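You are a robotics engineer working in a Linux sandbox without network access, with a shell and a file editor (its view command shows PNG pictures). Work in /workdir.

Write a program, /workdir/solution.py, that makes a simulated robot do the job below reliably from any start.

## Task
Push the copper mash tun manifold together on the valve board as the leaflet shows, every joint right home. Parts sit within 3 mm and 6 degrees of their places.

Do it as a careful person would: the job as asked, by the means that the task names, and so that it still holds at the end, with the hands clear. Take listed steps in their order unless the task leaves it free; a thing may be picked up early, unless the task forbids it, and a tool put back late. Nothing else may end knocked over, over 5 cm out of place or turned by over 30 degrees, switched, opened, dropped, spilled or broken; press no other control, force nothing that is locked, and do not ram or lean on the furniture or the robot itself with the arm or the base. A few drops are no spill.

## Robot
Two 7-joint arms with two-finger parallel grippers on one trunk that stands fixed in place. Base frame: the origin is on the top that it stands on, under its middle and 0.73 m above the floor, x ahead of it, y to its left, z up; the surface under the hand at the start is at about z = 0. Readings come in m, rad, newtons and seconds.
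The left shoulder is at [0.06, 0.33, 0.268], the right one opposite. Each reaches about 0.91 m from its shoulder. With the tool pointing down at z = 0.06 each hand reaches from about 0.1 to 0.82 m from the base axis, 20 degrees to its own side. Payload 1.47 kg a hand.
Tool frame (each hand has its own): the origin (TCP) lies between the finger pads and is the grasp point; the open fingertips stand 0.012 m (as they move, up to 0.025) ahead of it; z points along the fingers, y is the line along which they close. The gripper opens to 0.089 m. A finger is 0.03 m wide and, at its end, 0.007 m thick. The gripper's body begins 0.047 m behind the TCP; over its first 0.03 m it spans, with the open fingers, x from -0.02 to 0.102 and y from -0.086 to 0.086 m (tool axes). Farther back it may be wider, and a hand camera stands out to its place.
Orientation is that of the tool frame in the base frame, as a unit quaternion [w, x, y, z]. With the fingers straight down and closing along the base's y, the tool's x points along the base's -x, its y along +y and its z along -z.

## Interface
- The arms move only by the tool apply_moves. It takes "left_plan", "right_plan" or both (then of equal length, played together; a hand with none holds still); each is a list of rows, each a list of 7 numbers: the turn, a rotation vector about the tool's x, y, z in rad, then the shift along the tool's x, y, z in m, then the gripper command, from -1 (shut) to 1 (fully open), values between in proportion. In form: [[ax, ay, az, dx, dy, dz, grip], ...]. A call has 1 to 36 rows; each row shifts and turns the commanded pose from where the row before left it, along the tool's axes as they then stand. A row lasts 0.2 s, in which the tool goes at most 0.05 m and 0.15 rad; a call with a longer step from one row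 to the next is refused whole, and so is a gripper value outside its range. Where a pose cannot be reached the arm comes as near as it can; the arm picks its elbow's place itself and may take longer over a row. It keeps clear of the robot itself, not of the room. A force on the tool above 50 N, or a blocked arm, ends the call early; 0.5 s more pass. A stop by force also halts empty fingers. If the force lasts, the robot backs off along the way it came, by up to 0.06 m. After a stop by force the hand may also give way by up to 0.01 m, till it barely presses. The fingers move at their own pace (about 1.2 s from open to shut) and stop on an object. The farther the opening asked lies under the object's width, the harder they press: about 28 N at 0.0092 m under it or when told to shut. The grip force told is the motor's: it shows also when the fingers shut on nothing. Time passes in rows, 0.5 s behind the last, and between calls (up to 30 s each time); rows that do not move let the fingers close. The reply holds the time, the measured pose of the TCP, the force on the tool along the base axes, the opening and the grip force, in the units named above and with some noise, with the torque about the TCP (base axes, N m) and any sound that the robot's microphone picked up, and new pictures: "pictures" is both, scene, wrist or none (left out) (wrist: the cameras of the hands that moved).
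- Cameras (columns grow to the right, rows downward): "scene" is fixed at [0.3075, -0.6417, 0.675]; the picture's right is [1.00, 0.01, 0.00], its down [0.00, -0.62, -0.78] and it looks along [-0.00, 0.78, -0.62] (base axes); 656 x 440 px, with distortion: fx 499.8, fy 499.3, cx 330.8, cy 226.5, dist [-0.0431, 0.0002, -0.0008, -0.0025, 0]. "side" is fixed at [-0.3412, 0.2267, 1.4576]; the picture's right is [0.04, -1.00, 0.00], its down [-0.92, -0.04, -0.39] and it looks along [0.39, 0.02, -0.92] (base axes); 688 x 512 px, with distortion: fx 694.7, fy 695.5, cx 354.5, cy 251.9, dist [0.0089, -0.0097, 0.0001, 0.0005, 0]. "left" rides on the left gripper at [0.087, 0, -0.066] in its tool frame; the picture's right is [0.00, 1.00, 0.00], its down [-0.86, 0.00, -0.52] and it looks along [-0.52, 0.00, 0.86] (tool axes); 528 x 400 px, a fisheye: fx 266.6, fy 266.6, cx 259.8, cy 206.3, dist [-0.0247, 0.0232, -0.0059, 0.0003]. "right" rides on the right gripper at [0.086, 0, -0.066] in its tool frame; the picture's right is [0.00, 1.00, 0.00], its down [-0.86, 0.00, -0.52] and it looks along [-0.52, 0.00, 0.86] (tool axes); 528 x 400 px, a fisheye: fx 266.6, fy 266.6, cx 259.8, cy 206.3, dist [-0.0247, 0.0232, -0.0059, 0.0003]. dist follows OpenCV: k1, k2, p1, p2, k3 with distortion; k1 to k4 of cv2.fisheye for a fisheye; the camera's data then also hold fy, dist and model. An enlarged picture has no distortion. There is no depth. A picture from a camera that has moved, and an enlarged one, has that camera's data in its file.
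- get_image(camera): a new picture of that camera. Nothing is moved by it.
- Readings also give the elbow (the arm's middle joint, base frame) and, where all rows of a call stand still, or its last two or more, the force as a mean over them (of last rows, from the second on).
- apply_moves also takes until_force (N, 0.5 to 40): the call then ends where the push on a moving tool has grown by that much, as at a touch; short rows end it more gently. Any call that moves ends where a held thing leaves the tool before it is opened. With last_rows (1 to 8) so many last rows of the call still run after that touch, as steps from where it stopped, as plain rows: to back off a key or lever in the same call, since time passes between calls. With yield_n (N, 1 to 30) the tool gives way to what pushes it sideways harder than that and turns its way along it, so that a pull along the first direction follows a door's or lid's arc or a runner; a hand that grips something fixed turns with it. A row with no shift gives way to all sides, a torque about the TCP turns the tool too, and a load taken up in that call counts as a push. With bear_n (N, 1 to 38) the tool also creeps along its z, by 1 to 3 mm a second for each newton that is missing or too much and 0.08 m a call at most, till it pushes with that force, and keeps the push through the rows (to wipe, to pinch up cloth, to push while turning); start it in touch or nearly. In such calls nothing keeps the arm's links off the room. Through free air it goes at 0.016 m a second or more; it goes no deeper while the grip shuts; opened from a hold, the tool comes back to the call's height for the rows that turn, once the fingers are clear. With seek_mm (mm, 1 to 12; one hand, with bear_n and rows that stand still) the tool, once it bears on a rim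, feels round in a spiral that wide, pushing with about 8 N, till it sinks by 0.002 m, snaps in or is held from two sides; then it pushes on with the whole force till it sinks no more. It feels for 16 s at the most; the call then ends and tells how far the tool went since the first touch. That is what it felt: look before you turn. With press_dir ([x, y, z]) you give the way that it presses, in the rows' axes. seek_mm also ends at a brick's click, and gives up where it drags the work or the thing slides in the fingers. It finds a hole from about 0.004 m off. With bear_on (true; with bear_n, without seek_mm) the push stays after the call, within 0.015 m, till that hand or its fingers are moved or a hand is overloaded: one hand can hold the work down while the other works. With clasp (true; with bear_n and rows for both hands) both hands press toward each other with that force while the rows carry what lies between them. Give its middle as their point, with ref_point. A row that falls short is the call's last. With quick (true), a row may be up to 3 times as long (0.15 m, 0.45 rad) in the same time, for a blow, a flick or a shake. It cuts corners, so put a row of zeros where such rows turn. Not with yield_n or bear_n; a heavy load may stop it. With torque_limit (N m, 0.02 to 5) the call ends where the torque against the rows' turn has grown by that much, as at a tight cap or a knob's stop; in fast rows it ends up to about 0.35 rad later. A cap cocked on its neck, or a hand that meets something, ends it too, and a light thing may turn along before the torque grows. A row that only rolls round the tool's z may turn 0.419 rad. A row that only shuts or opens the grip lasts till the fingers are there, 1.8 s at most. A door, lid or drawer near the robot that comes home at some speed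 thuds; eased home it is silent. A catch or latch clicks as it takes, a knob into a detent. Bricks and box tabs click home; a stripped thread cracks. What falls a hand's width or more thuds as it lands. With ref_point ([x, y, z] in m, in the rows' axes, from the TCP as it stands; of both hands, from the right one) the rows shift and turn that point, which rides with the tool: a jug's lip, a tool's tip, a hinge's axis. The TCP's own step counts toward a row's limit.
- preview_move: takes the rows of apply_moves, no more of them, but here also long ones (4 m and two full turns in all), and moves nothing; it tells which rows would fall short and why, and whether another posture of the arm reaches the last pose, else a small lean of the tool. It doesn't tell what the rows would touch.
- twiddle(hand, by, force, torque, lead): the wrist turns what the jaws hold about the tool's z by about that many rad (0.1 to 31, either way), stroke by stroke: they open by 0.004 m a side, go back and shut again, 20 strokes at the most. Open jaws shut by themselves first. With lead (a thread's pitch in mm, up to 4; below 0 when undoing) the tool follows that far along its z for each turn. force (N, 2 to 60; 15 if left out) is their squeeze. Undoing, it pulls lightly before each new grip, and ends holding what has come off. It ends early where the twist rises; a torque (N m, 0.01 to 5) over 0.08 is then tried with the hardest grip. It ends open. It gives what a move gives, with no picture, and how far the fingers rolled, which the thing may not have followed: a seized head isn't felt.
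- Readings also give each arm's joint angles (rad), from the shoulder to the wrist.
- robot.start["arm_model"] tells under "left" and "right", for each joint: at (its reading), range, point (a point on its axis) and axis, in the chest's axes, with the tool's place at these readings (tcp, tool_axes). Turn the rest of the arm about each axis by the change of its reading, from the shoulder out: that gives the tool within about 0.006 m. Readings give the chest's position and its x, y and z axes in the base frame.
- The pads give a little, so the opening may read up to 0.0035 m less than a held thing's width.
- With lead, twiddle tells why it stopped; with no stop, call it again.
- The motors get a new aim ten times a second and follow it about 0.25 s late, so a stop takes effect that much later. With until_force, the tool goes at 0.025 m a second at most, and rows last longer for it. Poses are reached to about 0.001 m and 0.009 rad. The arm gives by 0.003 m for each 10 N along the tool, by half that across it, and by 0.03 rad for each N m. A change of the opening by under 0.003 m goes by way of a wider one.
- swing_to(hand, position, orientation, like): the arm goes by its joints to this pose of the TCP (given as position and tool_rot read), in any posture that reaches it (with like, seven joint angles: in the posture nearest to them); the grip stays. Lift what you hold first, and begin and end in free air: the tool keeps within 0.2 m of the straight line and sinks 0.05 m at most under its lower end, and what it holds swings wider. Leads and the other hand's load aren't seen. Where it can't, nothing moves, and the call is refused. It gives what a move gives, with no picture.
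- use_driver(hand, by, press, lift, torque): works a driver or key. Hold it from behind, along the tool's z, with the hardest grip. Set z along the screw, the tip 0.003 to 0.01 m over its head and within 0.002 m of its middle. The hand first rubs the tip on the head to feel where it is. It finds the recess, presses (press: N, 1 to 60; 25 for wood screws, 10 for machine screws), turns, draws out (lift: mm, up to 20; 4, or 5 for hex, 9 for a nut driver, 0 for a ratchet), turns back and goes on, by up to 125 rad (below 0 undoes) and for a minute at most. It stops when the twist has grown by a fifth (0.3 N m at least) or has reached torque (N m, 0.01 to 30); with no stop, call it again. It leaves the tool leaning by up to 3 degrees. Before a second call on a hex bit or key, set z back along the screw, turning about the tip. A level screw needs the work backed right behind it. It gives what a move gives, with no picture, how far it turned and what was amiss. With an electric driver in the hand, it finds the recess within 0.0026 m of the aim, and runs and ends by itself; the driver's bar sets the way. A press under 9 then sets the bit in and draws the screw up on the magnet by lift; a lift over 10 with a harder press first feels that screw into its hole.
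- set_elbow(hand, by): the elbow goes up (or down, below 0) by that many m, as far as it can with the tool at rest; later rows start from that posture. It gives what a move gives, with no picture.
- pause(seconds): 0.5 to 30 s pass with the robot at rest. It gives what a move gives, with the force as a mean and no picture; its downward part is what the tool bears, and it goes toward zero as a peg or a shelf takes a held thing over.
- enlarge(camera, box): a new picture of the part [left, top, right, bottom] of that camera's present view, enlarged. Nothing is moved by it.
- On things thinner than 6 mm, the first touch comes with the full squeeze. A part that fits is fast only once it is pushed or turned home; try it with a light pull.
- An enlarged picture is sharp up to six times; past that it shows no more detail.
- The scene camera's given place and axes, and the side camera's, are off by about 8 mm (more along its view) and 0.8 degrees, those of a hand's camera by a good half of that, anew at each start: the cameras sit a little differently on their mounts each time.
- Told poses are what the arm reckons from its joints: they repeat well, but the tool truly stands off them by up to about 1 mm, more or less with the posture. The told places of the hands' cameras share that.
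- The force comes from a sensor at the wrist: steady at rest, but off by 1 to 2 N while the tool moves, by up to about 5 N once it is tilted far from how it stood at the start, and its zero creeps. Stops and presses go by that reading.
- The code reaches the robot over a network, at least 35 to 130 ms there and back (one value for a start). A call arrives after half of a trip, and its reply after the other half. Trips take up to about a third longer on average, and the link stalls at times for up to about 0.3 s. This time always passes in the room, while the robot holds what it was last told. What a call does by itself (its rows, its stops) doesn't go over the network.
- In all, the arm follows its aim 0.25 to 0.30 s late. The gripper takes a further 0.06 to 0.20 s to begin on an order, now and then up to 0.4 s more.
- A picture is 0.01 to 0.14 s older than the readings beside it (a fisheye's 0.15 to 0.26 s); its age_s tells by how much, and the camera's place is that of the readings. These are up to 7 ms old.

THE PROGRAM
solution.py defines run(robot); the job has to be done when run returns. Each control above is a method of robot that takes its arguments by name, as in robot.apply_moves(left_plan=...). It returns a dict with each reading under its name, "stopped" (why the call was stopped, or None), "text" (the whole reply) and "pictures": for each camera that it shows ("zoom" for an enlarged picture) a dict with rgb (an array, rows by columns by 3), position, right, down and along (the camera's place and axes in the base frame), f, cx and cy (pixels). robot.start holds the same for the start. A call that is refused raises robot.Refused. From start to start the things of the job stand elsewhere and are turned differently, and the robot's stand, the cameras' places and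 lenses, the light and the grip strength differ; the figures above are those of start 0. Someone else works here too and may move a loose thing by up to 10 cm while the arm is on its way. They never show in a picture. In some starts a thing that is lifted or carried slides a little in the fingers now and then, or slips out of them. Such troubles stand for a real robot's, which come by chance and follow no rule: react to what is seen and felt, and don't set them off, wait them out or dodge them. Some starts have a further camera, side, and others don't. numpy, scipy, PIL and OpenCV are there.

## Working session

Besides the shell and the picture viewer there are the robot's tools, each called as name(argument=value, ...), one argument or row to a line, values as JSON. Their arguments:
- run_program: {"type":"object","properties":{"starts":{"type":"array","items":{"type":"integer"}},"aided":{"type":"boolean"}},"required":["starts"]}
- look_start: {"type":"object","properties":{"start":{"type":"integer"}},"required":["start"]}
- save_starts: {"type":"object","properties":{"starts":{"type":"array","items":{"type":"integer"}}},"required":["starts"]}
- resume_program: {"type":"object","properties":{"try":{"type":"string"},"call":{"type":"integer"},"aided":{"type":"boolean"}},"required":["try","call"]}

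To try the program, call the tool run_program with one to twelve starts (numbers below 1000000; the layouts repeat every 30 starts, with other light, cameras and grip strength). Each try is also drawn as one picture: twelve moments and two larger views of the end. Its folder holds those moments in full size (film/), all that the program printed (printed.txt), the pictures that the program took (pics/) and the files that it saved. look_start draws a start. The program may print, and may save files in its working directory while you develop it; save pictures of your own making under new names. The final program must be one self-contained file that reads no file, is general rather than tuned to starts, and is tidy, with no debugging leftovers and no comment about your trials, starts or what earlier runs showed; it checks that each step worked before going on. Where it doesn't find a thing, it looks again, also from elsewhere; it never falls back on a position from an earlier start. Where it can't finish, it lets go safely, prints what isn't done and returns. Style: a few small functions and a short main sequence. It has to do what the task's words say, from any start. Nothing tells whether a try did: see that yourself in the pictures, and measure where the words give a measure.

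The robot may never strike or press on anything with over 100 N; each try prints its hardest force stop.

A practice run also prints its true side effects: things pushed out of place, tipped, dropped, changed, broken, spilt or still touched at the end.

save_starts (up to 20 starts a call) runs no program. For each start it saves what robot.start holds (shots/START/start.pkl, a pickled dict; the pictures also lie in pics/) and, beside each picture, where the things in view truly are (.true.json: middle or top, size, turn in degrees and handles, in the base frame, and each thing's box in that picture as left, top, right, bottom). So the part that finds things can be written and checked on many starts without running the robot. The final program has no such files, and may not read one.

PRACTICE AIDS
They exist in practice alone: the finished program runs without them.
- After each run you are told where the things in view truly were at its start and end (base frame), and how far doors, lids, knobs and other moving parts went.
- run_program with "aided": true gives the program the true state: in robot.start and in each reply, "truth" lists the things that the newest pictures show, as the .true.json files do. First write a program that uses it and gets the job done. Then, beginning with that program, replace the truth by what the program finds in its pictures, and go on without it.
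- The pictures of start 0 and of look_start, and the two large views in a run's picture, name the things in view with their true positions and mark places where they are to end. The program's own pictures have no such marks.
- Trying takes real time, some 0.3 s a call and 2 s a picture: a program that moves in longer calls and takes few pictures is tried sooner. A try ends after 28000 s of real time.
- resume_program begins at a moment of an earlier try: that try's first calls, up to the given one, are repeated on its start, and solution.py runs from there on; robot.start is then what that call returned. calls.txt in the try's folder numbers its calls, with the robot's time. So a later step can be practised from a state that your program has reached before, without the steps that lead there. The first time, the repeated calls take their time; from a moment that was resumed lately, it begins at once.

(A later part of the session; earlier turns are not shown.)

```bash
cd /workdir && cat src/20*.py src/30*.py
```

```text
# ---------------------------------------------------------------- pictures

class View:
    """One picture with its camera's geometry, corrected by how the camera truly sits on its mount."""

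    def __init__(self, picture, mount, hand=()):
        axes = np.column_stack([picture['right'], picture['down'], picture['along']])
        self.told = pose(picture['position'], Rotation.from_matrix(axes).as_matrix())
        self.rgb, self.focal, self.hand = picture['rgb'], picture['f'], list(hand)
        self.middle = np.array([picture['cx'], picture['cy']]) - 0.5       # told from the first pixel's corner
        self.bend = np.r_[picture['dist'][::-1], 1] if picture.get('model') == 'fisheye' else None
        self.correct(mount)

    def correct(self, mount):
        T = self.told @ pose(mount[:3], turn(mount[3:]))
        self.eye, self.axes = T[:3, 3], T[:3, :3]

    def pixels(self, points):
        seen = (points - self.eye) @ self.axes
        if self.bend is None:
            return self.middle + self.focal * seen[..., :2] / np.maximum(seen[..., 2:], 1e-3)
        angle = np.arctan2(norm(seen[..., :2], axis=-1, keepdims=True), seen[..., 2:])
        return self.middle + self.focal * unit(seen[..., :2]) * angle * np.polyval(self.bend, angle ** 2)

    def sample(self, image, points, outside=0):
        """The image's values at a 2-D array of points in space."""
        return cv2.remap(image, self.pixels(points).astype(np.float32), None, cv2.INTER_LINEAR,
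                         borderValue=(outside,) * 4)

    @cached_property
    def logs(self):
        return np.log(np.maximum(cv2.GaussianBlur(self.rgb.astype(np.float32), (0, 0), 0.9) - 10, 4))

    @cached_property
    def redness(self):
        """log(red / green): highest on copper, middling on wood, lowest on the table; blind to shadows."""
        return self.logs[..., 0] - self.logs[..., 1]

    @cached_property
    def brightness(self):
        return cv2.GaussianBlur(self.rgb.astype(np.float32) @ np.float32([0.3, 0.59, 0.11]), (0, 0), 0.6)

    @cached_property
    def blind(self):
        """Mask of the pixels that tell nothing: the hand's own fingers and the picture's rim."""
        dark = cv2.dilate((self.rgb.max(2) < 4).astype(np.uint8), np.ones((15, 15), np.uint8))
        fingers = cv2.dilate(self.cover(self.hand), np.ones((7, 7), np.uint8))
        return np.pad((fingers | dark * (self.bend is not None))[4:-4, 4:-4], 4, constant_values=1)

    def cover(self, solids):
        """Mask of the pixels that the solids cover."""
        mask = np.zeros(self.rgb.shape[:2], np.uint8)
        for solid in solids:
            hull = cv2.convexHull(np.clip(16 * self.pixels(solid), -1e5, 1e5).astype(np.int32))
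            cv2.fillConvexPoly(mask, hull, 1, shift=4)
        return mask

    def outline(self, solids, others, spacing):
        """Points on the silhouette of the solids that no solid hides, with their outward image normals."""
        points, normals = [], []
        for solid in solids:
            corners = solid[cv2.convexHull(self.pixels(solid).astype(np.float32), returnPoints=False).ravel()]
            sides = np.roll(corners, -1, 0) - corners
            ends = np.cumsum(norm(sides, axis=1))
            along = np.arange(spacing / 2, ends[-1], spacing)
            side = np.searchsorted(ends, along)
            points.append(corners[side] + sides[side] + unit(sides[side]) * (along - ends[side])[:, None])
            tangent = self.pixels(points[-1] + 1e-4 * unit(sides[side])) - self.pixels(points[-1])
            normals.append(unit(tangent)[:, ::-1] * (1, -1))
        points, normals = np.vstack(points), np.vstack(normals)
        x, y = np.round(self.pixels(points) + 2.5 * normals).astype(int).T
        hidden = self.cover(solids + others) | self.blind
        free = hidden[np.clip(y, 0, len(hidden) - 1), np.clip(x, 0, hidden.shape[1] - 1)] == 0
        return points[free], normals[free]

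    def edges(self, points, normals, reach, copper):
        """Across each outline point the likeliest edge: its pixel and how clear it is, from 0 to 1.

        Colour tells the edge of copper from that of a shadow, but only brightness is sharp.
        """
        count = int(max(2, reach * self.focal / norm(points.mean(0) - self.eye))) + 4
        offsets = np.arange(-count, count + 1.0)
        spots = (self.pixels(points)[:, None] + normals[:, None] * offsets[:, None]).astype(np.float32)
        light, red = (cv2.remap(image, spots, None, cv2.INTER_LINEAR, borderMode=cv2.BORDER_REPLICATE)
                      for image in (self.brightness, self.redness))
        dimming = (light[:, 2:-4] - light[:, 4:-2]) / (light[:, :-6] + light[:, 6:] + 20)
        paling = np.clip((red[:, :-6] - red[:, 6:] - 0.03) / 0.1, 0, None)
        score = np.tanh(0.6 * paling) * (abs(dimming) + 0.012) if copper else dimming
        near = 1 - 0.5 * (offsets[4:-4] / offsets[-4]) ** 2
        rows, best = np.arange(len(score)), np.argmax(np.cbrt(score[:, 1:-1]) * near, 1) + 1
        before, top, after = (score[rows, best + i] for i in (-1, 0, 1))
        fine = np.clip(0.5 * (after - before) / np.maximum(2 * top - before - after, 1e-6), -1, 1)
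        return spots[rows, best + 3] + normals * fine[:, None], np.clip(paling[rows, best] if copper else top / 0.06, 0, 1)

# ---------------------------------------------------------------- fitting shapes to pictures

# How freely a fit may shift and turn a thing, along and about the base's axes.
SLIDING = (1e-2, 1e-2, 1e-6, 1e-6, 1e-6, 1e-6)
PLANAR = (1e-2, 1e-2, 1e-6, 1e-6, 1e-6, 1e-1)
SPATIAL = (1e-2, 1e-2, 3e-3, 3e-2, 3e-2, 1e-1)
BAND = 0.11         # half the width of the strip of table that is searched from one place


def nudged(T, change):
    return pose(T[:3, 3] + change[:3], turn(change[3:6]) @ T[:3, :3])


def refine(thing, views, freedom, others=(), reaches=(4, 3, 2, 1.2, 0.8), mount=None):
    """Slide a thing onto the edges in the views, and the camera's mount too where one is given.

    Tells for each view how many metres of the outline lie on an edge, and how many are in sight.
    """
    board = thing.kind == 'board'
    spacing = 0.005 if board else 0.0012
    others = solids_of(other for other in others if apart(other.T, thing.T) < SPAN[other.kind] + SPAN[thing.kind] + 0.02)
    slack = np.r_[freedom, () if mount is None else (1e-2,) * 3 + (2e-2,) * 3]
    for reach in np.array(reaches) / 1000:
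        slopes, misses, heights, grains, owner = [np.zeros((0, len(slack)))], [()], [()], [()], [()]
        for number, view in enumerate(views):
            points, normals = view.outline(thing.solids(), others, spacing)
            if board:
                clear = unit(view.eye - points)[:, 2] > 0.55
                clear &= view.sample(cv2.dilate(view.cover(others), disc(11)), np.vstack([points, UP])[None])[0, :-1] == 0
                points, normals = points[clear], normals[clear]
            if len(points) < 5:
                continue
            found, height = view.edges(points, normals, reach, copper=not board)
            metric = normals * norm(points - view.eye, axis=1, keepdims=True) / view.focal
            motions = [np.broadcast_to(axis, points.shape) for axis in np.eye(3)]
            motions += [np.cross(axis, points - thing.T[:3, 3]) for axis in np.eye(3)]
            motions += [-axis for axis in view.axes.T] + [np.cross(points - view.eye, axis) for axis in view.axes.T]
            here = view.pixels(points)
            slopes.append(np.column_stack([np.sum((view.pixels(points + 1e-5 * motion) - here) * metric, 1) / 1e-5
                                           for motion in motions[:len(slack)]]))
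            misses.append(np.sum((found - here) * metric, 1))
            heights.append(height)
            grains.append(norm(metric, axis=1))
            owner.append([number] * len(points))
        J, miss, height, grain, owner = (np.concatenate(each) for each in (slopes, misses, heights, grains, owner))
        change = np.zeros(len(slack))
        for width in (1, 0.5, 0.25):
            weight = height / (1 + ((miss - J @ change) / (width * reach)) ** 2) ** 2 / 1e-6
            change = np.linalg.solve(J.T * weight @ J + np.diag(slack ** -2), J.T * weight @ miss)
        thing.T = nudged(thing.T, change)
        if mount is not None:
            mount += change[6:]
            for view in views:
                view.correct(mount)
    good = height * np.exp(-((miss - J @ change) / np.maximum(0.0007, 2.4 * grain)) ** 2)
    return spacing * np.array([[good[owner == i].sum(), np.sum(owner == i)] for i in range(len(views))])


def confirmed(thing, view, others, freedom=PLANAR, astray=0.0):
    """Move a thing, which may be so far astray, onto its outline in a view; unless the view does not bear it out."""
    others, offsets = [other for other in others if other is not thing], np.arange(-astray, astray + 0.001, 0.006)
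    best, share = None, 0.55
    for x, y in grid(offsets, offsets):
        trial = Thing(thing.kind, thing.T @ flat(x, y))
        good, seen = refine(trial, [view], freedom, others, (4, 4, 3, 2, 1.2, 0.8))[0]
        if good > max(share * seen, 0.025):
            best, share = trial, good / seen
    if best:
        thing.T = best.T
    return best is not None


def plane(middle, half_x, half_y, cell):
    """A level sheet of points round a middle; rows run along x."""
    xs, ys = (np.arange(-round(half / cell), round(half / cell) + 1) * cell for half in (half_x, half_y))
    return (grid(xs, ys, [0]) + middle).reshape(len(xs), len(ys), 3)


def disc(width):
    return cv2.getStructuringElement(cv2.MORPH_ELLIPSE, (int(width) // 2 * 2 + 1,) * 2)


def colours(view, sheet):
    """Redness and yellowness on a sheet of points, both counted from the table's grey, and where they are known."""
    logs, known = view.sample(view.logs, sheet), view.sample(view.blind, sheet, 1) == 0
    red, yellow = logs[..., 0] - logs[..., 1], logs[..., 1] - logs[..., 2]
    lit = known & (logs[..., 1] > np.percentile(logs[known, 1], 75) - 0.8) if known.any() else ~known
    grey = lit & (yellow <= np.percentile(yellow[lit], 35))
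    return red - np.median(red[grey]), yellow - np.median(yellow[grey]), known


def copper(view, sheet, others):
    """From 1 where a small red thing stands out from its ground to -1 where none does; 0 where hidden."""
    cell = sheet[1, 0, 0] - sheet[0, 0, 0]
    red, known = view.sample(view.redness, sheet), view.sample(view.blind, sheet, 1) == 0
    taken = cv2.dilate(view.sample(view.cover(solids_of(others)), sheet), disc(0.006 / cell)) > 0
    red = cv2.morphologyEx(np.where(known & ~taken, red, -1).astype(np.float32), cv2.MORPH_CLOSE, disc(0.008 / cell))
    ground = cv2.morphologyEx(np.where(known & ~taken, red, 2).astype(np.float32), cv2.MORPH_ERODE, disc(0.05 / cell))
    ground = cv2.dilate(np.where(ground < 2, ground, -1), disc(0.05 / cell))
    return np.clip((red - ground - 0.16) / 0.05, -1, 1) * (known & ~taken)


def search(kind, rotations, views, maps, sheet, spot=None):
    """For each rotation the shape at its best place on the maps and the share of it that matches; best first.

    With a spot, which is a mask on the sheet, only those places count at which the shape touches it.
    """
    middle, cell = sheet.mean((0, 1)), sheet[1, 0, 0] - sheet[0, 0, 0]
    half, results = int(1.2 * SPAN[kind] / cell) + 3, []
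    for R in rotations:
        solids, match, area = [solid @ R.T for solid in SHAPES[kind]], 0, 0
        for view, evidence in zip(views, maps):
            ray, stencil = middle - view.eye, np.zeros((2 * half + 1,) * 2, np.float32)
            for solid in solids:
                corners = (solid[:, :2] - np.outer(solid[:, 2], ray[:2] / ray[2])) / cell + half
                cv2.fillConvexPoly(stencil, cv2.convexHull((16 * corners[:, ::-1]).astype(np.int32)), 1, shift=4)
            match += cv2.filter2D(evidence, -1, 2 * stencil - cv2.dilate(stencil, disc(5)), borderType=cv2.BORDER_CONSTANT)
            area += stencil.sum()
        touching = spot is None or cv2.filter2D(np.float32(spot), -1, stencil, borderType=cv2.BORDER_CONSTANT) > 0.5
        best = np.unravel_index((match * touching).argmax(), match.shape)
        results.append((match[best], match[best] / area, Thing(kind, pose(sheet[best], R))))
    return [result[1:] for result in sorted(results, key=lambda result: -result[0])]


def rests(kind, odd):
    """Rotations in which a part may be met: lying flat or, if odd, leaning and standing."""
    if kind == 'drilled pipe':
        return [] if odd else [turn(yaw * UP) for yaw in circle(90)[:45]]
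    hinges = [turn(a * UP) @ X for a in circle(8)] if kind in FITTINGS else [Y, -Y]
    tips = [turn(angle * hinge) for hinge in hinges for angle in circle(12)[1:4]] if odd else [np.eye(3)]
    return [turn(yaw * UP) @ tip for tip in tips for yaw in circle(18 if odd else 24)]


def recognise(views, point, reach, others):
    """Of the parts that come within reach of a point, the one whose outline the pictures bear out best; or None."""
    sheet = plane(point, reach + 0.1, reach + 0.1, 0.002)
    maps = [copper(view, sheet, others) for view in views]
    spot = (norm(sheet - point, axis=2) < reach) & (sum(maps) > 0)
    if spot.sum() < 15:
        return None
    best, merit, share = None, 0.01, 0
    for odd, kind in product((False, True), PARTS):
        if odd and share > 0.8:
            break
        for match, part in search(kind, rests(kind, odd), views, maps, sheet, spot)[:6]:
            good, seen = refine(part, views, SPATIAL, others).sum(0) if match > 0.45 else (0, 0)
            balls = part_balls(kind, part.T)
            if 2.3 * good - 1.3 * seen > merit and -0.012 < balls[:, 2].min() < 0.04 and room(balls, others) > -0.006:
                best, merit, share = part, 2.3 * good - 1.3 * seen, good / seen
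    if best:
        best.right_side_up()
        best.quality = share
    return best


def copper_spots(view, others):
    """Middles and lengths of the copper-coloured patches in the band under the camera that nothing known explains."""
    sheet = plane((0.33, view.eye[1], 0.017), 0.39, 0.33, 0.002)
    red = colours(view, sheet)[0]
    mask = cv2.morphologyEx(np.uint8(copper(view, sheet, others) > 0), cv2.MORPH_OPEN, disc(3))
    mask = cv2.morphologyEx(cv2.morphologyEx(mask, cv2.MORPH_CLOSE, disc(7)), cv2.MORPH_OPEN, disc(5))
    count, labels = cv2.connectedComponents(mask)
    spots = []
    for patch in (labels == i for i in range(1, count)):
        low, high = sheet[patch].min(0), sheet[patch].max(0)
        if patch.sum() > 60 and np.percentile(red[patch], 80) > 0.45 and low[1] - BAND < view.eye[1] < high[1] + BAND:
            spots.append(((low + high) / 2, norm(high - low)))
    return sorted(spots, key=lambda spot: -spot[1])


def find_mill(view):
    """The malt mill's wooden base with its window and its upright studs, or None if it is not under the camera."""
    sheet = plane((0.33, view.eye[1], 0.045), 0.25, 0.25, 0.003)
    red, _, known = colours(view, sheet)
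    wood = (np.where(red > 0.2, 1, -1) * known).astype(np.float32)
    match, mill = search('mill', [turn(yaw * UP) for yaw in circle(60)[:30]], [view], [wood], sheet)[0]
    window = np.all(abs(placed(inv(mill.T), sheet)[..., :2]) < (0.018, 0.038), 2)
    return mill if match > 0.95 and wood[window].mean() < -0.5 else None


def find_board(views):
    """The pale yellow board, if its edges bear it out. Its red valve handle tells which way round it lies."""
    sheet, handle = plane((0.33, 0, BOARD_TOP), 0.33, 0.75, 0.005), plane((0.084, 0.03, 0.04), 0.02, 0.03, 0.004)
    woods = [np.where((yellow > 0.15) & (red < 0.24), 1, -1) * known for red, yellow, known in (colours(view, sheet) for view in views)]
    for wood in [np.clip(sum(woods), -1, 1)] + woods:
        board = search('board', [turn(yaw * UP) for yaw in circle(120)[:60]], views[:1], [np.float32(wood)], sheet)[0][1]
        good, seen = refine(board, views, PLANAR, reaches=(12, 10, 8, 4, 3)).sum(0)
        ways = [board.T, board.T @ flat(*2 * CORNERS['board'].mean(0)[:2], 0, np.pi)]
        reds = [max(np.percentile(view.sample(view.logs, placed(T, handle)) @ (1, -2, 1), 90) for view in views) for T in ways]
        if good > max(0.6 * seen, 0.5) and max(reds) > 0.3:
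            return Thing('board', ways[np.argmax(reds)])
    return None


def find_leaflet(views, near):
    """The white sheet that leans on its stand behind a point, by the fall of light across its border."""
    def border(margin):
        foot = grid((-margin / 0.3,), np.linspace(-0.2, 0.2, 12))
        sides = grid(np.linspace(0.05, 0.9, 10), (-0.211 - margin, 0.211 + margin))
        return np.vstack([foot, sides]) @ [SHEET_TOP, Y]

    best = np.array([near[0] + 0.2, near[1], 0])
    for step, count in ((0.016, 8), (0.005, 3)):
        steps = np.arange(-count, count + 1) * step
        trials = [flat(x, y, 0, yaw) for x, y, yaw in best + grid(steps, steps, 4 * steps[abs(steps) < 0.06])]
        inner, outer = (np.array([placed(T, border(margin)) for T in trials]) for margin in (-0.7 * step, 0.7 * step))
        score = 0
        for view in views:
            known = (view.sample(view.blind, inner, 1) | view.sample(view.blind, outer, 1)) == 0
            score += np.sum(known * np.clip((view.sample(view.logs, inner) - view.sample(view.logs, outer))[..., 2], -0.2, 0.4), 1)
        T = trials[np.argmax(score)]
        best = np.array([*T[:2, 3], heading_of(T)])
    return Thing('leaflet', T)
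```

```bash
cd /workdir && cat src/40*.py src/50*.py
```

```text
# ---------------------------------------------------------------- arms

class Trouble(Exception):
    """A step did not work; the caller looks again and tries another way."""


class OutOfReach(Trouble):
    """The arm has no way there; no harm is done."""


class Arm:
    """One arm: its kinematics, its last readings, its motions and its hand camera."""

    def __init__(self, robot, name):
        model, chest = robot.start['arm_model'][name], np.array(robot.start['chest position'])
        self.robot, self.name, self.mount, self.grip = robot, name, np.zeros(6), 1.0
        self.rest, self.limits = np.array(model['at']), np.array(model['range'])
        self.pivots, self.spindles = np.array(model['point']) + chest, np.array(model['axis'])
        self.tool = pose(np.array(model['tcp']) + chest, np.array(model['tool_axes']).T)
        self.base, self.side = self.pivots[0] * (1, 1, 0), np.sign(self.pivots[0, 1])
        self.still, self.wall, self.bumps = True, 0.0, 0
        self.cargo, self.width, self.origin = None, 0.0, None
        self.read(robot.start)
        self.aim = self.now
        self.fisheye = View(robot.start['pictures'][name], self.mount)
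        self.lens = inv(self.now) @ self.fisheye.told

    def read(self, reply):
        w, x, y, z = reply[self.name + '_tool_rot']
        self.now = pose(reply[self.name + '_position'], Rotation.from_quat([x, y, z, w]).as_matrix())
        self.joints = np.array(reply[self.name + '_joint angles'])
        self.force, self.gap = np.array(reply[self.name + '_ft_force']), reply[self.name + '_finger_gap']
        stopped = reply.get('stopped') or ''
        if stopped:
            self.aim = self.now
        if self.cargo and 'left the tool' in stopped:
            raise Trouble(f'the {self.cargo.kind} has slipped')
        return bool(stopped)

    def distance(self, point):
        return norm((point - self.base)[:2])

    def azimuth(self, point):
        return np.arctan2(*(point - self.base)[1::-1])

    def forward(self, joints):
        R, t = np.eye(3), np.zeros(3)
        pivots, spindles = np.empty((7, 3)), np.empty((7, 3))
        for i in range(7):
            pivots[i], spindles[i] = R @ self.pivots[i] + t, R @ self.spindles[i]
            R = R @ turn(self.spindles[i] * (joints[i] - self.rest[i]))
            t = pivots[i] - R @ self.pivots[i]
        return pose(t, R) @ self.tool, pivots, spindles

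    def solve(self, T, joints):
        """Joint angles for a pose, near the given ones and with the same swivel; None if out of reach."""
        joints = np.array(joints, float)
        for _ in range(20):
            now, pivots, spindles = self.forward(joints)
            miss = np.r_[T[:3, 3] - now[:3, 3], 0.3 * cv2.Rodrigues(T[:3, :3] @ now[:3, :3].T)[0].ravel()]
            if np.abs(miss).max() < 5e-4:
                joints[6] = (joints[6] + np.pi) % (2 * np.pi) - np.pi
                spare = np.minimum(joints - self.limits[:, 0], self.limits[:, 1] - joints)
                tucked = pivots[3, 1] < max(self.wall - 0.15, self.base[1] + 0.01)
                return joints if spare.min() > 0.09 and spare[6] > 0.2 and joints[3] > 0.75 and tucked else None
            J = np.vstack([np.cross(spindles, now[:3, 3] - pivots).T, 0.3 * spindles.T])
            J[:, 2] = 0
            step = J.T @ np.linalg.solve(J @ J.T + 1e-4 * np.eye(6), miss)
            joints += step / max(1, np.abs(step).max() / 0.5)
        return None

    def posture(self, *poses):
        """An elbow-up posture for the first pose from which the others are reached too, or None."""
        wrist = placed(poses[0], -0.25 * UP)
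        if not 0.1 < norm(wrist - self.pivots[0]) < 0.8:
            return None
        azimuth, sense = self.azimuth(wrist), np.sign(self.spindles[0, 2])
        roll = (sense * (azimuth - heading_of(poses[0])) + np.pi) % (2 * np.pi) - np.pi
        path = [np.array([sense * azimuth, 0.3, 0, 2.1, 0, 0.7, roll])]
        for T in poses:
            path.append(self.solve(T, path[-1]))
            if path[-1] is None or (len(path) > 2 and np.abs(path[-1] - path[-2]).max() > 1.2):
                return None
        return path[1]

    def route(self, *poses, joints=None):
        """Closely spaced poses that swings through the given ones pass, or None."""
        path, joints = [], self.joints if joints is None else joints
        for T in poses:
            goal = self.posture(T)
            if goal is None:
                return None
            count = int(np.abs(goal - joints).max() / 0.13) + 1
            path += [self.forward(joints + (goal - joints) * (i + 1) / count)[0] for i in range(count)]
            joints = goal
        return path

    def rows(self, poses, step):
        rows, last = [], self.aim
        for T in poses:
            twist, shift = angles(last[:3, :3].T @ T[:3, :3]), last[:3, :3].T @ (T[:3, 3] - last[:3, 3])
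            count = int(max(1, np.ceil(norm(shift) / step), np.ceil(norm(twist) / min(0.148, 40 * step))))
            rows += [[*(twist / count), *(turn(twist * i / count).T @ shift / count), self.grip] for i in range(count)]
            last = T
        return np.array(rows).tolist()

    def follows(self, *poses):
        """Whether the robot reckons that straight moves through the poses keep clear of its own body."""
        return 'fall short' not in self.robot.preview_move(**{self.name + '_plan': self.rows(poses, 0.048)[:36]})['text']

    def move(self, *poses, step=0.048, **options):
        """Straight moves through the poses. Tells whether they were ended early."""
        rows, self.still = self.rows(poses, step), False
        for i in range(0, len(rows), 36):
            if self.read(self.robot.apply_moves(**{self.name + '_plan': rows[i:i + 36]}, **options)):
                return True
        self.aim = between(poses[-1], self.now, 0.3)
        return False

    def creep(self, *poses, step=0.002, **options):
        """A slow move, reckoned from the measured pose so that what the arm lags is made good."""
        self.aim = self.now
        return self.move(*poses, step=step, **options)

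    def ease_to(self, T, **options):
        """Creep to a pose, and again while the joints' stiffness leaves the hand short of it."""
        for _ in range(3):
            if self.creep(T, step=0.001, **options) or apart(self.now, T) < 0.0004:
                return

    def swing_to(self, T, joints):
        """Go by the joints; this also clears whatever the commanded pose has run ahead. Tells whether it was stopped."""
        x, y, z, w = Rotation.from_matrix(T[:3, :3]).as_quat()
        reply = self.robot.swing_to(hand=self.name, position=T[:3, 3].tolist(), orientation=[w, x, y, z], like=joints.tolist())
        self.still, stopped = False, self.read(reply)
        self.aim = self.now
        return stopped

    def swing(self, T):
        """Swing to a pose and tell whether it was reached. An arm that meets something goes back."""
        before, joints = (self.now, self.joints), self.posture(T)
        try:
            stopped = self.swing_to(T, self.joints if joints is None else joints)
        except self.robot.Refused:
            return False
        if stopped:
            self.bumps += 1
            with suppress(self.robot.Refused):
                self.swing_to(*before)
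            raise Trouble(f'the {self.name} arm met something')
        return self.is_at(T)

    def is_at(self, T):
        return apart(self.now, T) < 0.005 and angle_between(self.now, T) < 0.04

    def jaws(self, width):
        self.grip = float(np.clip(2 * width / FULL_OPENING - 1, -1, 1))
        self.read(self.robot.apply_moves(**{self.name + '_plan': [[0.0] * 6 + [self.grip]]}))

    def holds(self):
        return -0.0045 < self.gap - self.width < 0.003

    def carried(self):
        return [Thing(self.cargo.kind, self.now @ self.cargo.T)] if self.cargo else []

    def balls(self, T):
        """The room that the hand and its cargo take up at a pose."""
        return np.vstack([hand_balls(T, self.gap)] + ([part_balls(self.cargo.kind, T @ self.cargo.T)] if self.cargo else []))

    def let_go(self):
        self.cargo, self.aim = None, self.now
        self.jaws(max(self.gap, self.width) + 0.008)
        self.move(over(self.aim))

    def settle(self):
        """Pictures are older than the readings, so the arm has to have stood still for a moment."""
        if not self.still:
            self.read(self.robot.pause(seconds=0.5))
        self.still = True

    def view(self, picture):
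        return View(picture, self.mount, [placed(self.now, solid) for solid in hand_solids(self.gap)])

    def look(self):
        self.settle()
        return self.view(self.robot.get_image(camera=self.name)['pictures'][self.name])

    def zoom(self, point, size):
        """An enlargement of the hand camera's view, about so many metres wide around a point."""
        self.settle()
        whole = self.fisheye
        whole.told = self.now @ self.lens
        whole.correct(self.mount)
        half = np.clip(0.5 * size * whole.focal / norm(point - whole.eye), 44, 190)
        middle = np.clip(whole.pixels(point), half, np.array(whole.rgb.shape[1::-1]) - half)
        box = np.r_[middle - half, middle + half].astype(int).tolist()
        return self.view(self.robot.enlarge(camera=self.name, box=box)['pictures']['zoom'])


# ---------------------------------------------------------------- the bench

# A step's part goes onto its host; its anchor is the last fitting before it, and -1 stands for the valve.
Step = namedtuple('Step', 'kind seat host anchor')
STEPS = [Step(kind, flat(-PITCH * i / 2, 0, AXIS - 0.0004), i - 1, max(i - 2 + i % 2, -1))
         for i, kind in enumerate(['tee', 'short pipe'] * 3 + ['elbow'])]
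STEPS += [Step('drilled pipe', flat(-PITCH * i, 0.0895, AXIS, -np.pi / 2), 2 * i, 2 * i) for i in range(4)]
STEPS += [Step('stop end', flat(-PITCH * i, 0.159, AXIS, -np.pi / 2), 7 + i, 2 * i) for i in range(4)]


class Bench:
    """What is known of the room, and the moves through free air that keep clear of it."""

    def __init__(self, robot):
        self.both = self.arms = [Arm(robot, 'left'), Arm(robot, 'right')]
        self.board = self.leaflet = self.mill = None
        self.loose, self.fitted, self.busy = [], {}, self.both[0]
        self.misses, self.visits = [], []       # the hovering poses and the parts' places that this step has tried

    def on_board(self, kind, z=0.0):
        return Thing(kind, self.board.T @ flat(z=z))

    def centre(self):
        return placed(self.board.T, CORNERS['board'].mean(0))

    def above_board(self, point, margin=0.0):
        return room(np.array([[*point[:2], 0, margin]]), [self.on_board('slab')]) < 0

    def seat(self, number):
        """Where the part of a step is pushed to: a little deeper into its joints than the drawing has it."""
        drawn = STEPS[number].seat
        return self.board.T @ shifted(drawn, OVERTRAVEL * np.array([1, 0.7 * drawn[1, 0], 0]))

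    def drift(self, number):
        """How far the part of a step lies from its seat."""
        return self.fitted[number].place - self.seat(number)[:3, 3] if number >= 0 else np.zeros(3)

    def slack(self, number, T):
        """How far a part at this pose stands out of the joints up to its anchor, how far aside and how far below."""
        seat = self.seat(number)
        return (seat[:3, 3] + self.drift(STEPS[number].anchor) - T[:3, 3]) @ seat[:3, :3]

    def in_joint(self, number, T):
        out, aside, below = self.slack(number, T)
        return -0.008 < out < DEPTH - 0.002 and abs(aside) < 0.015 and abs(below) < 0.005 and T[:3, 0] @ self.seat(number)[:3, 0] > 0.95

    def fault(self, number):
        """How far a fitted part is from its place or from being home, whichever is worse."""
        return max(norm(self.drift(number)[:2]), self.slack(number, self.fitted[number].T)[0])

    def missing(self):
        return [number for number in range(len(STEPS)) if number not in self.fitted]

    def in_the_way(self, part, number):
        """Whether a part lies where that of a step has to go."""
        return room(part_balls(part.kind, part.T), [Thing(STEPS[number].kind, self.seat(number) @ flat(x)) for x in (0, -0.03)]) < 0.02

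    def is_last(self, number):
        return all(STEPS[other].host != number for other in self.fitted)

    def telling(self):
        """The steps whose parts can be measured: all but the pipes that are covered at both ends."""
        return [number for number in sorted(self.fitted) if self.is_last(number) or not STEPS[number].kind.endswith('pipe')]

    def in_sight(self, *without):
        """The known things that can hide a part or pass for one."""
        things = [self.leaflet, self.mill, self.on_board('valve'), self.on_board('stub', AXIS), *self.loose, *self.fitted.values()]
        return [thing for thing in things if thing and thing not in without]

    def furniture(self):
        """The tall things. Nothing is known of the room behind the farthest thing that was seen."""
        things = [Thing('trunk', pose()), *(Thing('arm base', pose(arm.base)) for arm in self.both)]
        if self.board:
            back = max([self.leaflet.place[0] + 0.2] + [part.place[0] + 0.09 for part in self.loose])
            things += [Thing('wall', flat(back)), Thing('wall', flat(0, self.both[0].wall, 0, np.pi / 2))]
        return things + [thing for thing in (self.leaflet, self.mill) if thing]

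    def obstacles(self, *without):
        return self.furniture() + self.in_sight(self.leaflet, self.mill, *without) + [self.on_board('slab'), self.on_board('strip')]

    def other(self, arm):
        return self.both[arm is self.both[0]]

    def travel(self, arm, goal):
        """Bring a hand to a pose in free air, after the other one has made room."""
        self.park(self.other(arm))
        self.busy = arm
        self.fly(arm, goal)

    def park(self, arm):
        berth = hand_pose((0.42, arm.base[1], 0.74), 0, 1.3)
        if apart(arm.now, berth) > 0.02:
            self.fly(arm, berth)

    def fly(self, arm, goal):
        if arm.now[2, 3] < min(HOVER, goal[2, 3]) - 0.01:
            arm.move(backed(arm.aim, min(HOVER, goal[2, 3]) - arm.aim[2, 3]))
        if arm.is_at(goal):
            return
        things, ends = self.furniture() + [Thing('table', flat(z=0.1))], [arm.now, goal]
        margin = min(0.02, *(room(arm.balls(T), things) - 0.004 for T in ends))
        middle = at_height(between(*ends, 0.5), max(arm.now[2, 3], goal[2, 3]) + 0.03)
        gates = [hand_pose((0.33, T[1, 3], z), heading_of(S)) for z, T, S in product((0.2, 0.36), ends, ends)]
        fronts = [hand_pose(arm.base + (0.28, 0, 0.22), heading_of(T) - arm.azimuth(T[:3, 3])) for T in ends]
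        detours = [[], [middle], *([gate] for gate in gates + fronts), fronts, [at_height(T, 0.36) for T in ends]]
        clear = (detour for detour in detours
                 if (path := arm.route(*detour, goal)) and all(room(arm.balls(T), things) > margin for T in path))
        if not any(all(arm.swing(T) for T in detour + [goal]) for detour in islice(clear, 2)):
            self.misses.append((arm, goal))
            raise OutOfReach(f'the {arm.name} hand cannot get there')

    def strain(self, arm, T):
        """What it costs to work with this arm there rather than with the nearer one at an easy distance."""
        own, other = (each.distance(placed(T, -0.2 * UP)) for each in (arm, self.other(arm)))
        return 0.4 * (arm is not self.arms[0]) + 6 * max(0.25 - own, own - 0.56, 0) + 10 * max(0.23 - other, 0)

    def setbacks(self, arm, T):
        """A cost for going again to a hovering pose that has not led anywhere in this step."""
        return sum(0.6 + 0.6 * (arm is other) for other, S in self.misses if apart(T, S) < 0.025 and angle_between(T, S) < 0.4)

    def station(self, eye, heading, arms):
        """Put a hand's camera at a place, looking down. Gives the arm, or None if it cannot be done."""
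        for arm, swerve, lean in product(arms, (0, 0.5, -0.5), (0.27, 0.55, 0)):
            T = hand_pose((0, 0, 0), heading(arm) + swerve, lean)
            T = shifted(T, eye - (T @ arm.lens)[:3, 3])
            if arm.posture(T) is not None and room(arm.balls(T), self.furniture()) > 0.025:
                with suppress(OutOfReach):
                    self.travel(arm, T)
                    return arm
        return None

    def find_board(self):
        """Find the board from high up; gives the views."""
        for x, y in ((0.36, 0.2), (0.3, 0.3), (0.38, 0.1)):
            views = [arm.look() for arm in self.both
                     if self.station((x, arm.side * y, 0.45), lambda arm: -arm.side * np.pi / 2, [arm])]
            if board := views and find_board(views):
                self.move_board(board)
                return views
        raise Trouble('the valve board is not in sight')

    def move_board(self, board):
        for part in self.fitted.values():
            part.T = board.T @ inv(self.board.T) @ part.T
        self.board = board

    def track_board(self, arm):
        """The board lies loose, so its place is checked before each use."""
        board = Thing('board', self.board.T)
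        good, seen = refine(board, [arm.look()], PLANAR, self.in_sight(), (8, 6, 4, 3, 2, 1.5, 1.2))[0]
        if good < 0.6 * seen:
            raise Trouble('the board is no longer where it was')
        self.move_board(board)

    def calibrate(self, arm):
        """Learn how a hand's camera sits on its mount, from the board's edges as the hand turns over two places."""
        views, centre, near = [], self.centre(), arm is self.arms[0]
        toward = np.copysign(1, arm.base[1] - centre[1])
        for along, z in ((0.12, 0.14), (-0.1, 0.25)) if near else ((0.19, 0.14), (0.1, 0.25)):
            place = np.array([centre[0] - 0.01, centre[1] + toward * along, z])
            for swerve in np.array([-2.35, -0.8, 0.8, 2.35]) * (-1 if views else 1):
                with suppress(OutOfReach):
                    self.travel(arm, hand_pose(place, arm.azimuth(place) + swerve))
                    views.append(arm.look())
        if len(views) < 4:
            raise Trouble(f'the {arm.name} camera cannot be checked against the board')
        board, freedom = (self.board, PLANAR) if near else (Thing('board', self.board.T), SLIDING)
        refine(board, views, freedom, self.in_sight(), (12, 10, 8, 6, 4, 3, 2, 2, 1.5, 1.5), arm.mount)

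    def sort_out(self, views, point, reach):
        """Add the unknown parts near a point to the loose ones; gives them."""
        found = []
        while len(found) < 6 and (part := recognise(views, point, reach, self.in_sight())):
            found.append(part)
            self.loose.append(part)
        return found

    def scan(self, x, y):
        """Bring the list of loose parts up to date for a band across the table."""
        arms = self.arms if abs(y - self.arms[0].base[1]) < 0.5 else self.arms[::-1]
        arm = self.station(np.array([x, y, 0.4]), lambda arm: np.copysign(np.pi / 2, y - arm.base[1]), arms)
        if not arm:
            return
        view = arm.look()
        self.mill = self.mill or find_mill(view)
        elsewhere = [part for part in self.loose if abs(part.place[1] - y) > BAND]
        self.loose = elsewhere[:]
        for middle, length in copper_spots(view, self.in_sight()):
            self.sort_out([arm.zoom(middle, length + 0.08)], middle, length / 2)
        self.loose = [part for part in self.loose if part in elsewhere or abs(part.place[1] - y) < BAND + 0.02]

    def survey(self, x=0.33, shift=0.0):
        for offset in (0.5, 0.3, 0.1, -0.1, -0.3, -0.5):
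            self.scan(x, self.centre()[1] + self.arms[0].side * offset + shift)

    def hover_over(self, point):
        """Bring a hand to where its camera has a close look at a point; gives the arm and a second such pose."""
        options = []
        for arm, heading, lean in product(self.arms, circle(12), (0, 0.3, 0.6, 0.9, -0.3, -0.55)):
            T = hand_pose(point, heading, lean)
            T = T @ flat(z=(HOVER - point[2]) / T[2, 2])
            options.append((max(lean, -2 * lean) + 0.05 * angle_between(arm.now, T) + self.strain(arm, T), arm, T))
        for _, arm, T in sorted(options, key=lambda option: option[0]):
            for second in (T @ flat(y=0.06), T @ flat(y=-0.06)):
                free = min(room(arm.balls(S), self.furniture()) for S in (T, second))
                if free > 0.015 and arm.posture(T, second) is not None and not self.setbacks(arm, T):
                    with suppress(OutOfReach):
                        self.travel(arm, T)
                        return arm, second
        raise Trouble('no camera gets near enough')

    def measure(self, number):
        """Find a fitted part's exact place from close above it. One that has left its joint counts as loose again."""
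        part = self.fitted[number]
        for _ in range(3):
            arm = self.hover_over(placed(part.T, -0.4 * nose(part.kind) * X))[0]
            self.track_board(arm)
            if seen := confirmed(part, arm.zoom(part.place, 2 * SPAN[part.kind] + 0.06), self.in_sight(), astray=0.012):
                break
            self.misses.append((arm, arm.now))
        if self.is_last(number) and not (seen and self.in_joint(number, part.T)):
            self.loose.append(self.fitted.pop(number))
            raise Trouble(f'the {part.kind} is not in its joint')
        if not seen:
            raise Trouble(f'a fitted {part.kind} is not where it should be')

    def examine(self, part):
        """Recognise a loose part and those that touch it afresh from two close views; gives it, or None if it is not there."""
        self.visits.append(part.place)
        arm, second = self.hover_over(part.place)
        views = [arm.zoom(part.place, SPAN[part.kind] + 0.12)]
        arm.move(second)
        views.append(arm.zoom(part.place, SPAN[part.kind] + 0.12))
        self.loose = [other for other in self.loose if room(part_balls(other.kind, other.T), [part]) > 0.002]
        found = self.sort_out(views, at_height(part.T, np.clip(part.place[2], 0.014, 0.04))[:3, 3], SPAN[part.kind] / 2 + 0.015)
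        same = min((each for each in found if each.kind == part.kind), key=lambda each: apart(each.T, part.T), default=None)
        if same and self.lies_ready(same):
            same.T = flat(*same.place[:2], BOARD_TOP + RADIUS[same.kind], heading_of(same.T))
            refine(same, views, PLANAR, self.in_sight(same), (1.5, 1, 0.8))
        return same

    def tries(self, part):
        return sum(norm(part.place - place) < 0.025 for place in self.visits)

    def lies_ready(self, part):
        """Whether a part lies flat on the board, off the strip."""
        flat_out = flat(*part.place[:2], BOARD_TOP + RADIUS[part.kind], heading_of(part.T))
        level = part.tilt < 0.0025 / SPAN[part.kind] + 0.01 and apart(part.T, flat_out) < 0.005
        return level and self.above_board(part.place) and room(part_balls(part.kind, flat_out), [self.on_board('strip')]) > 0
```

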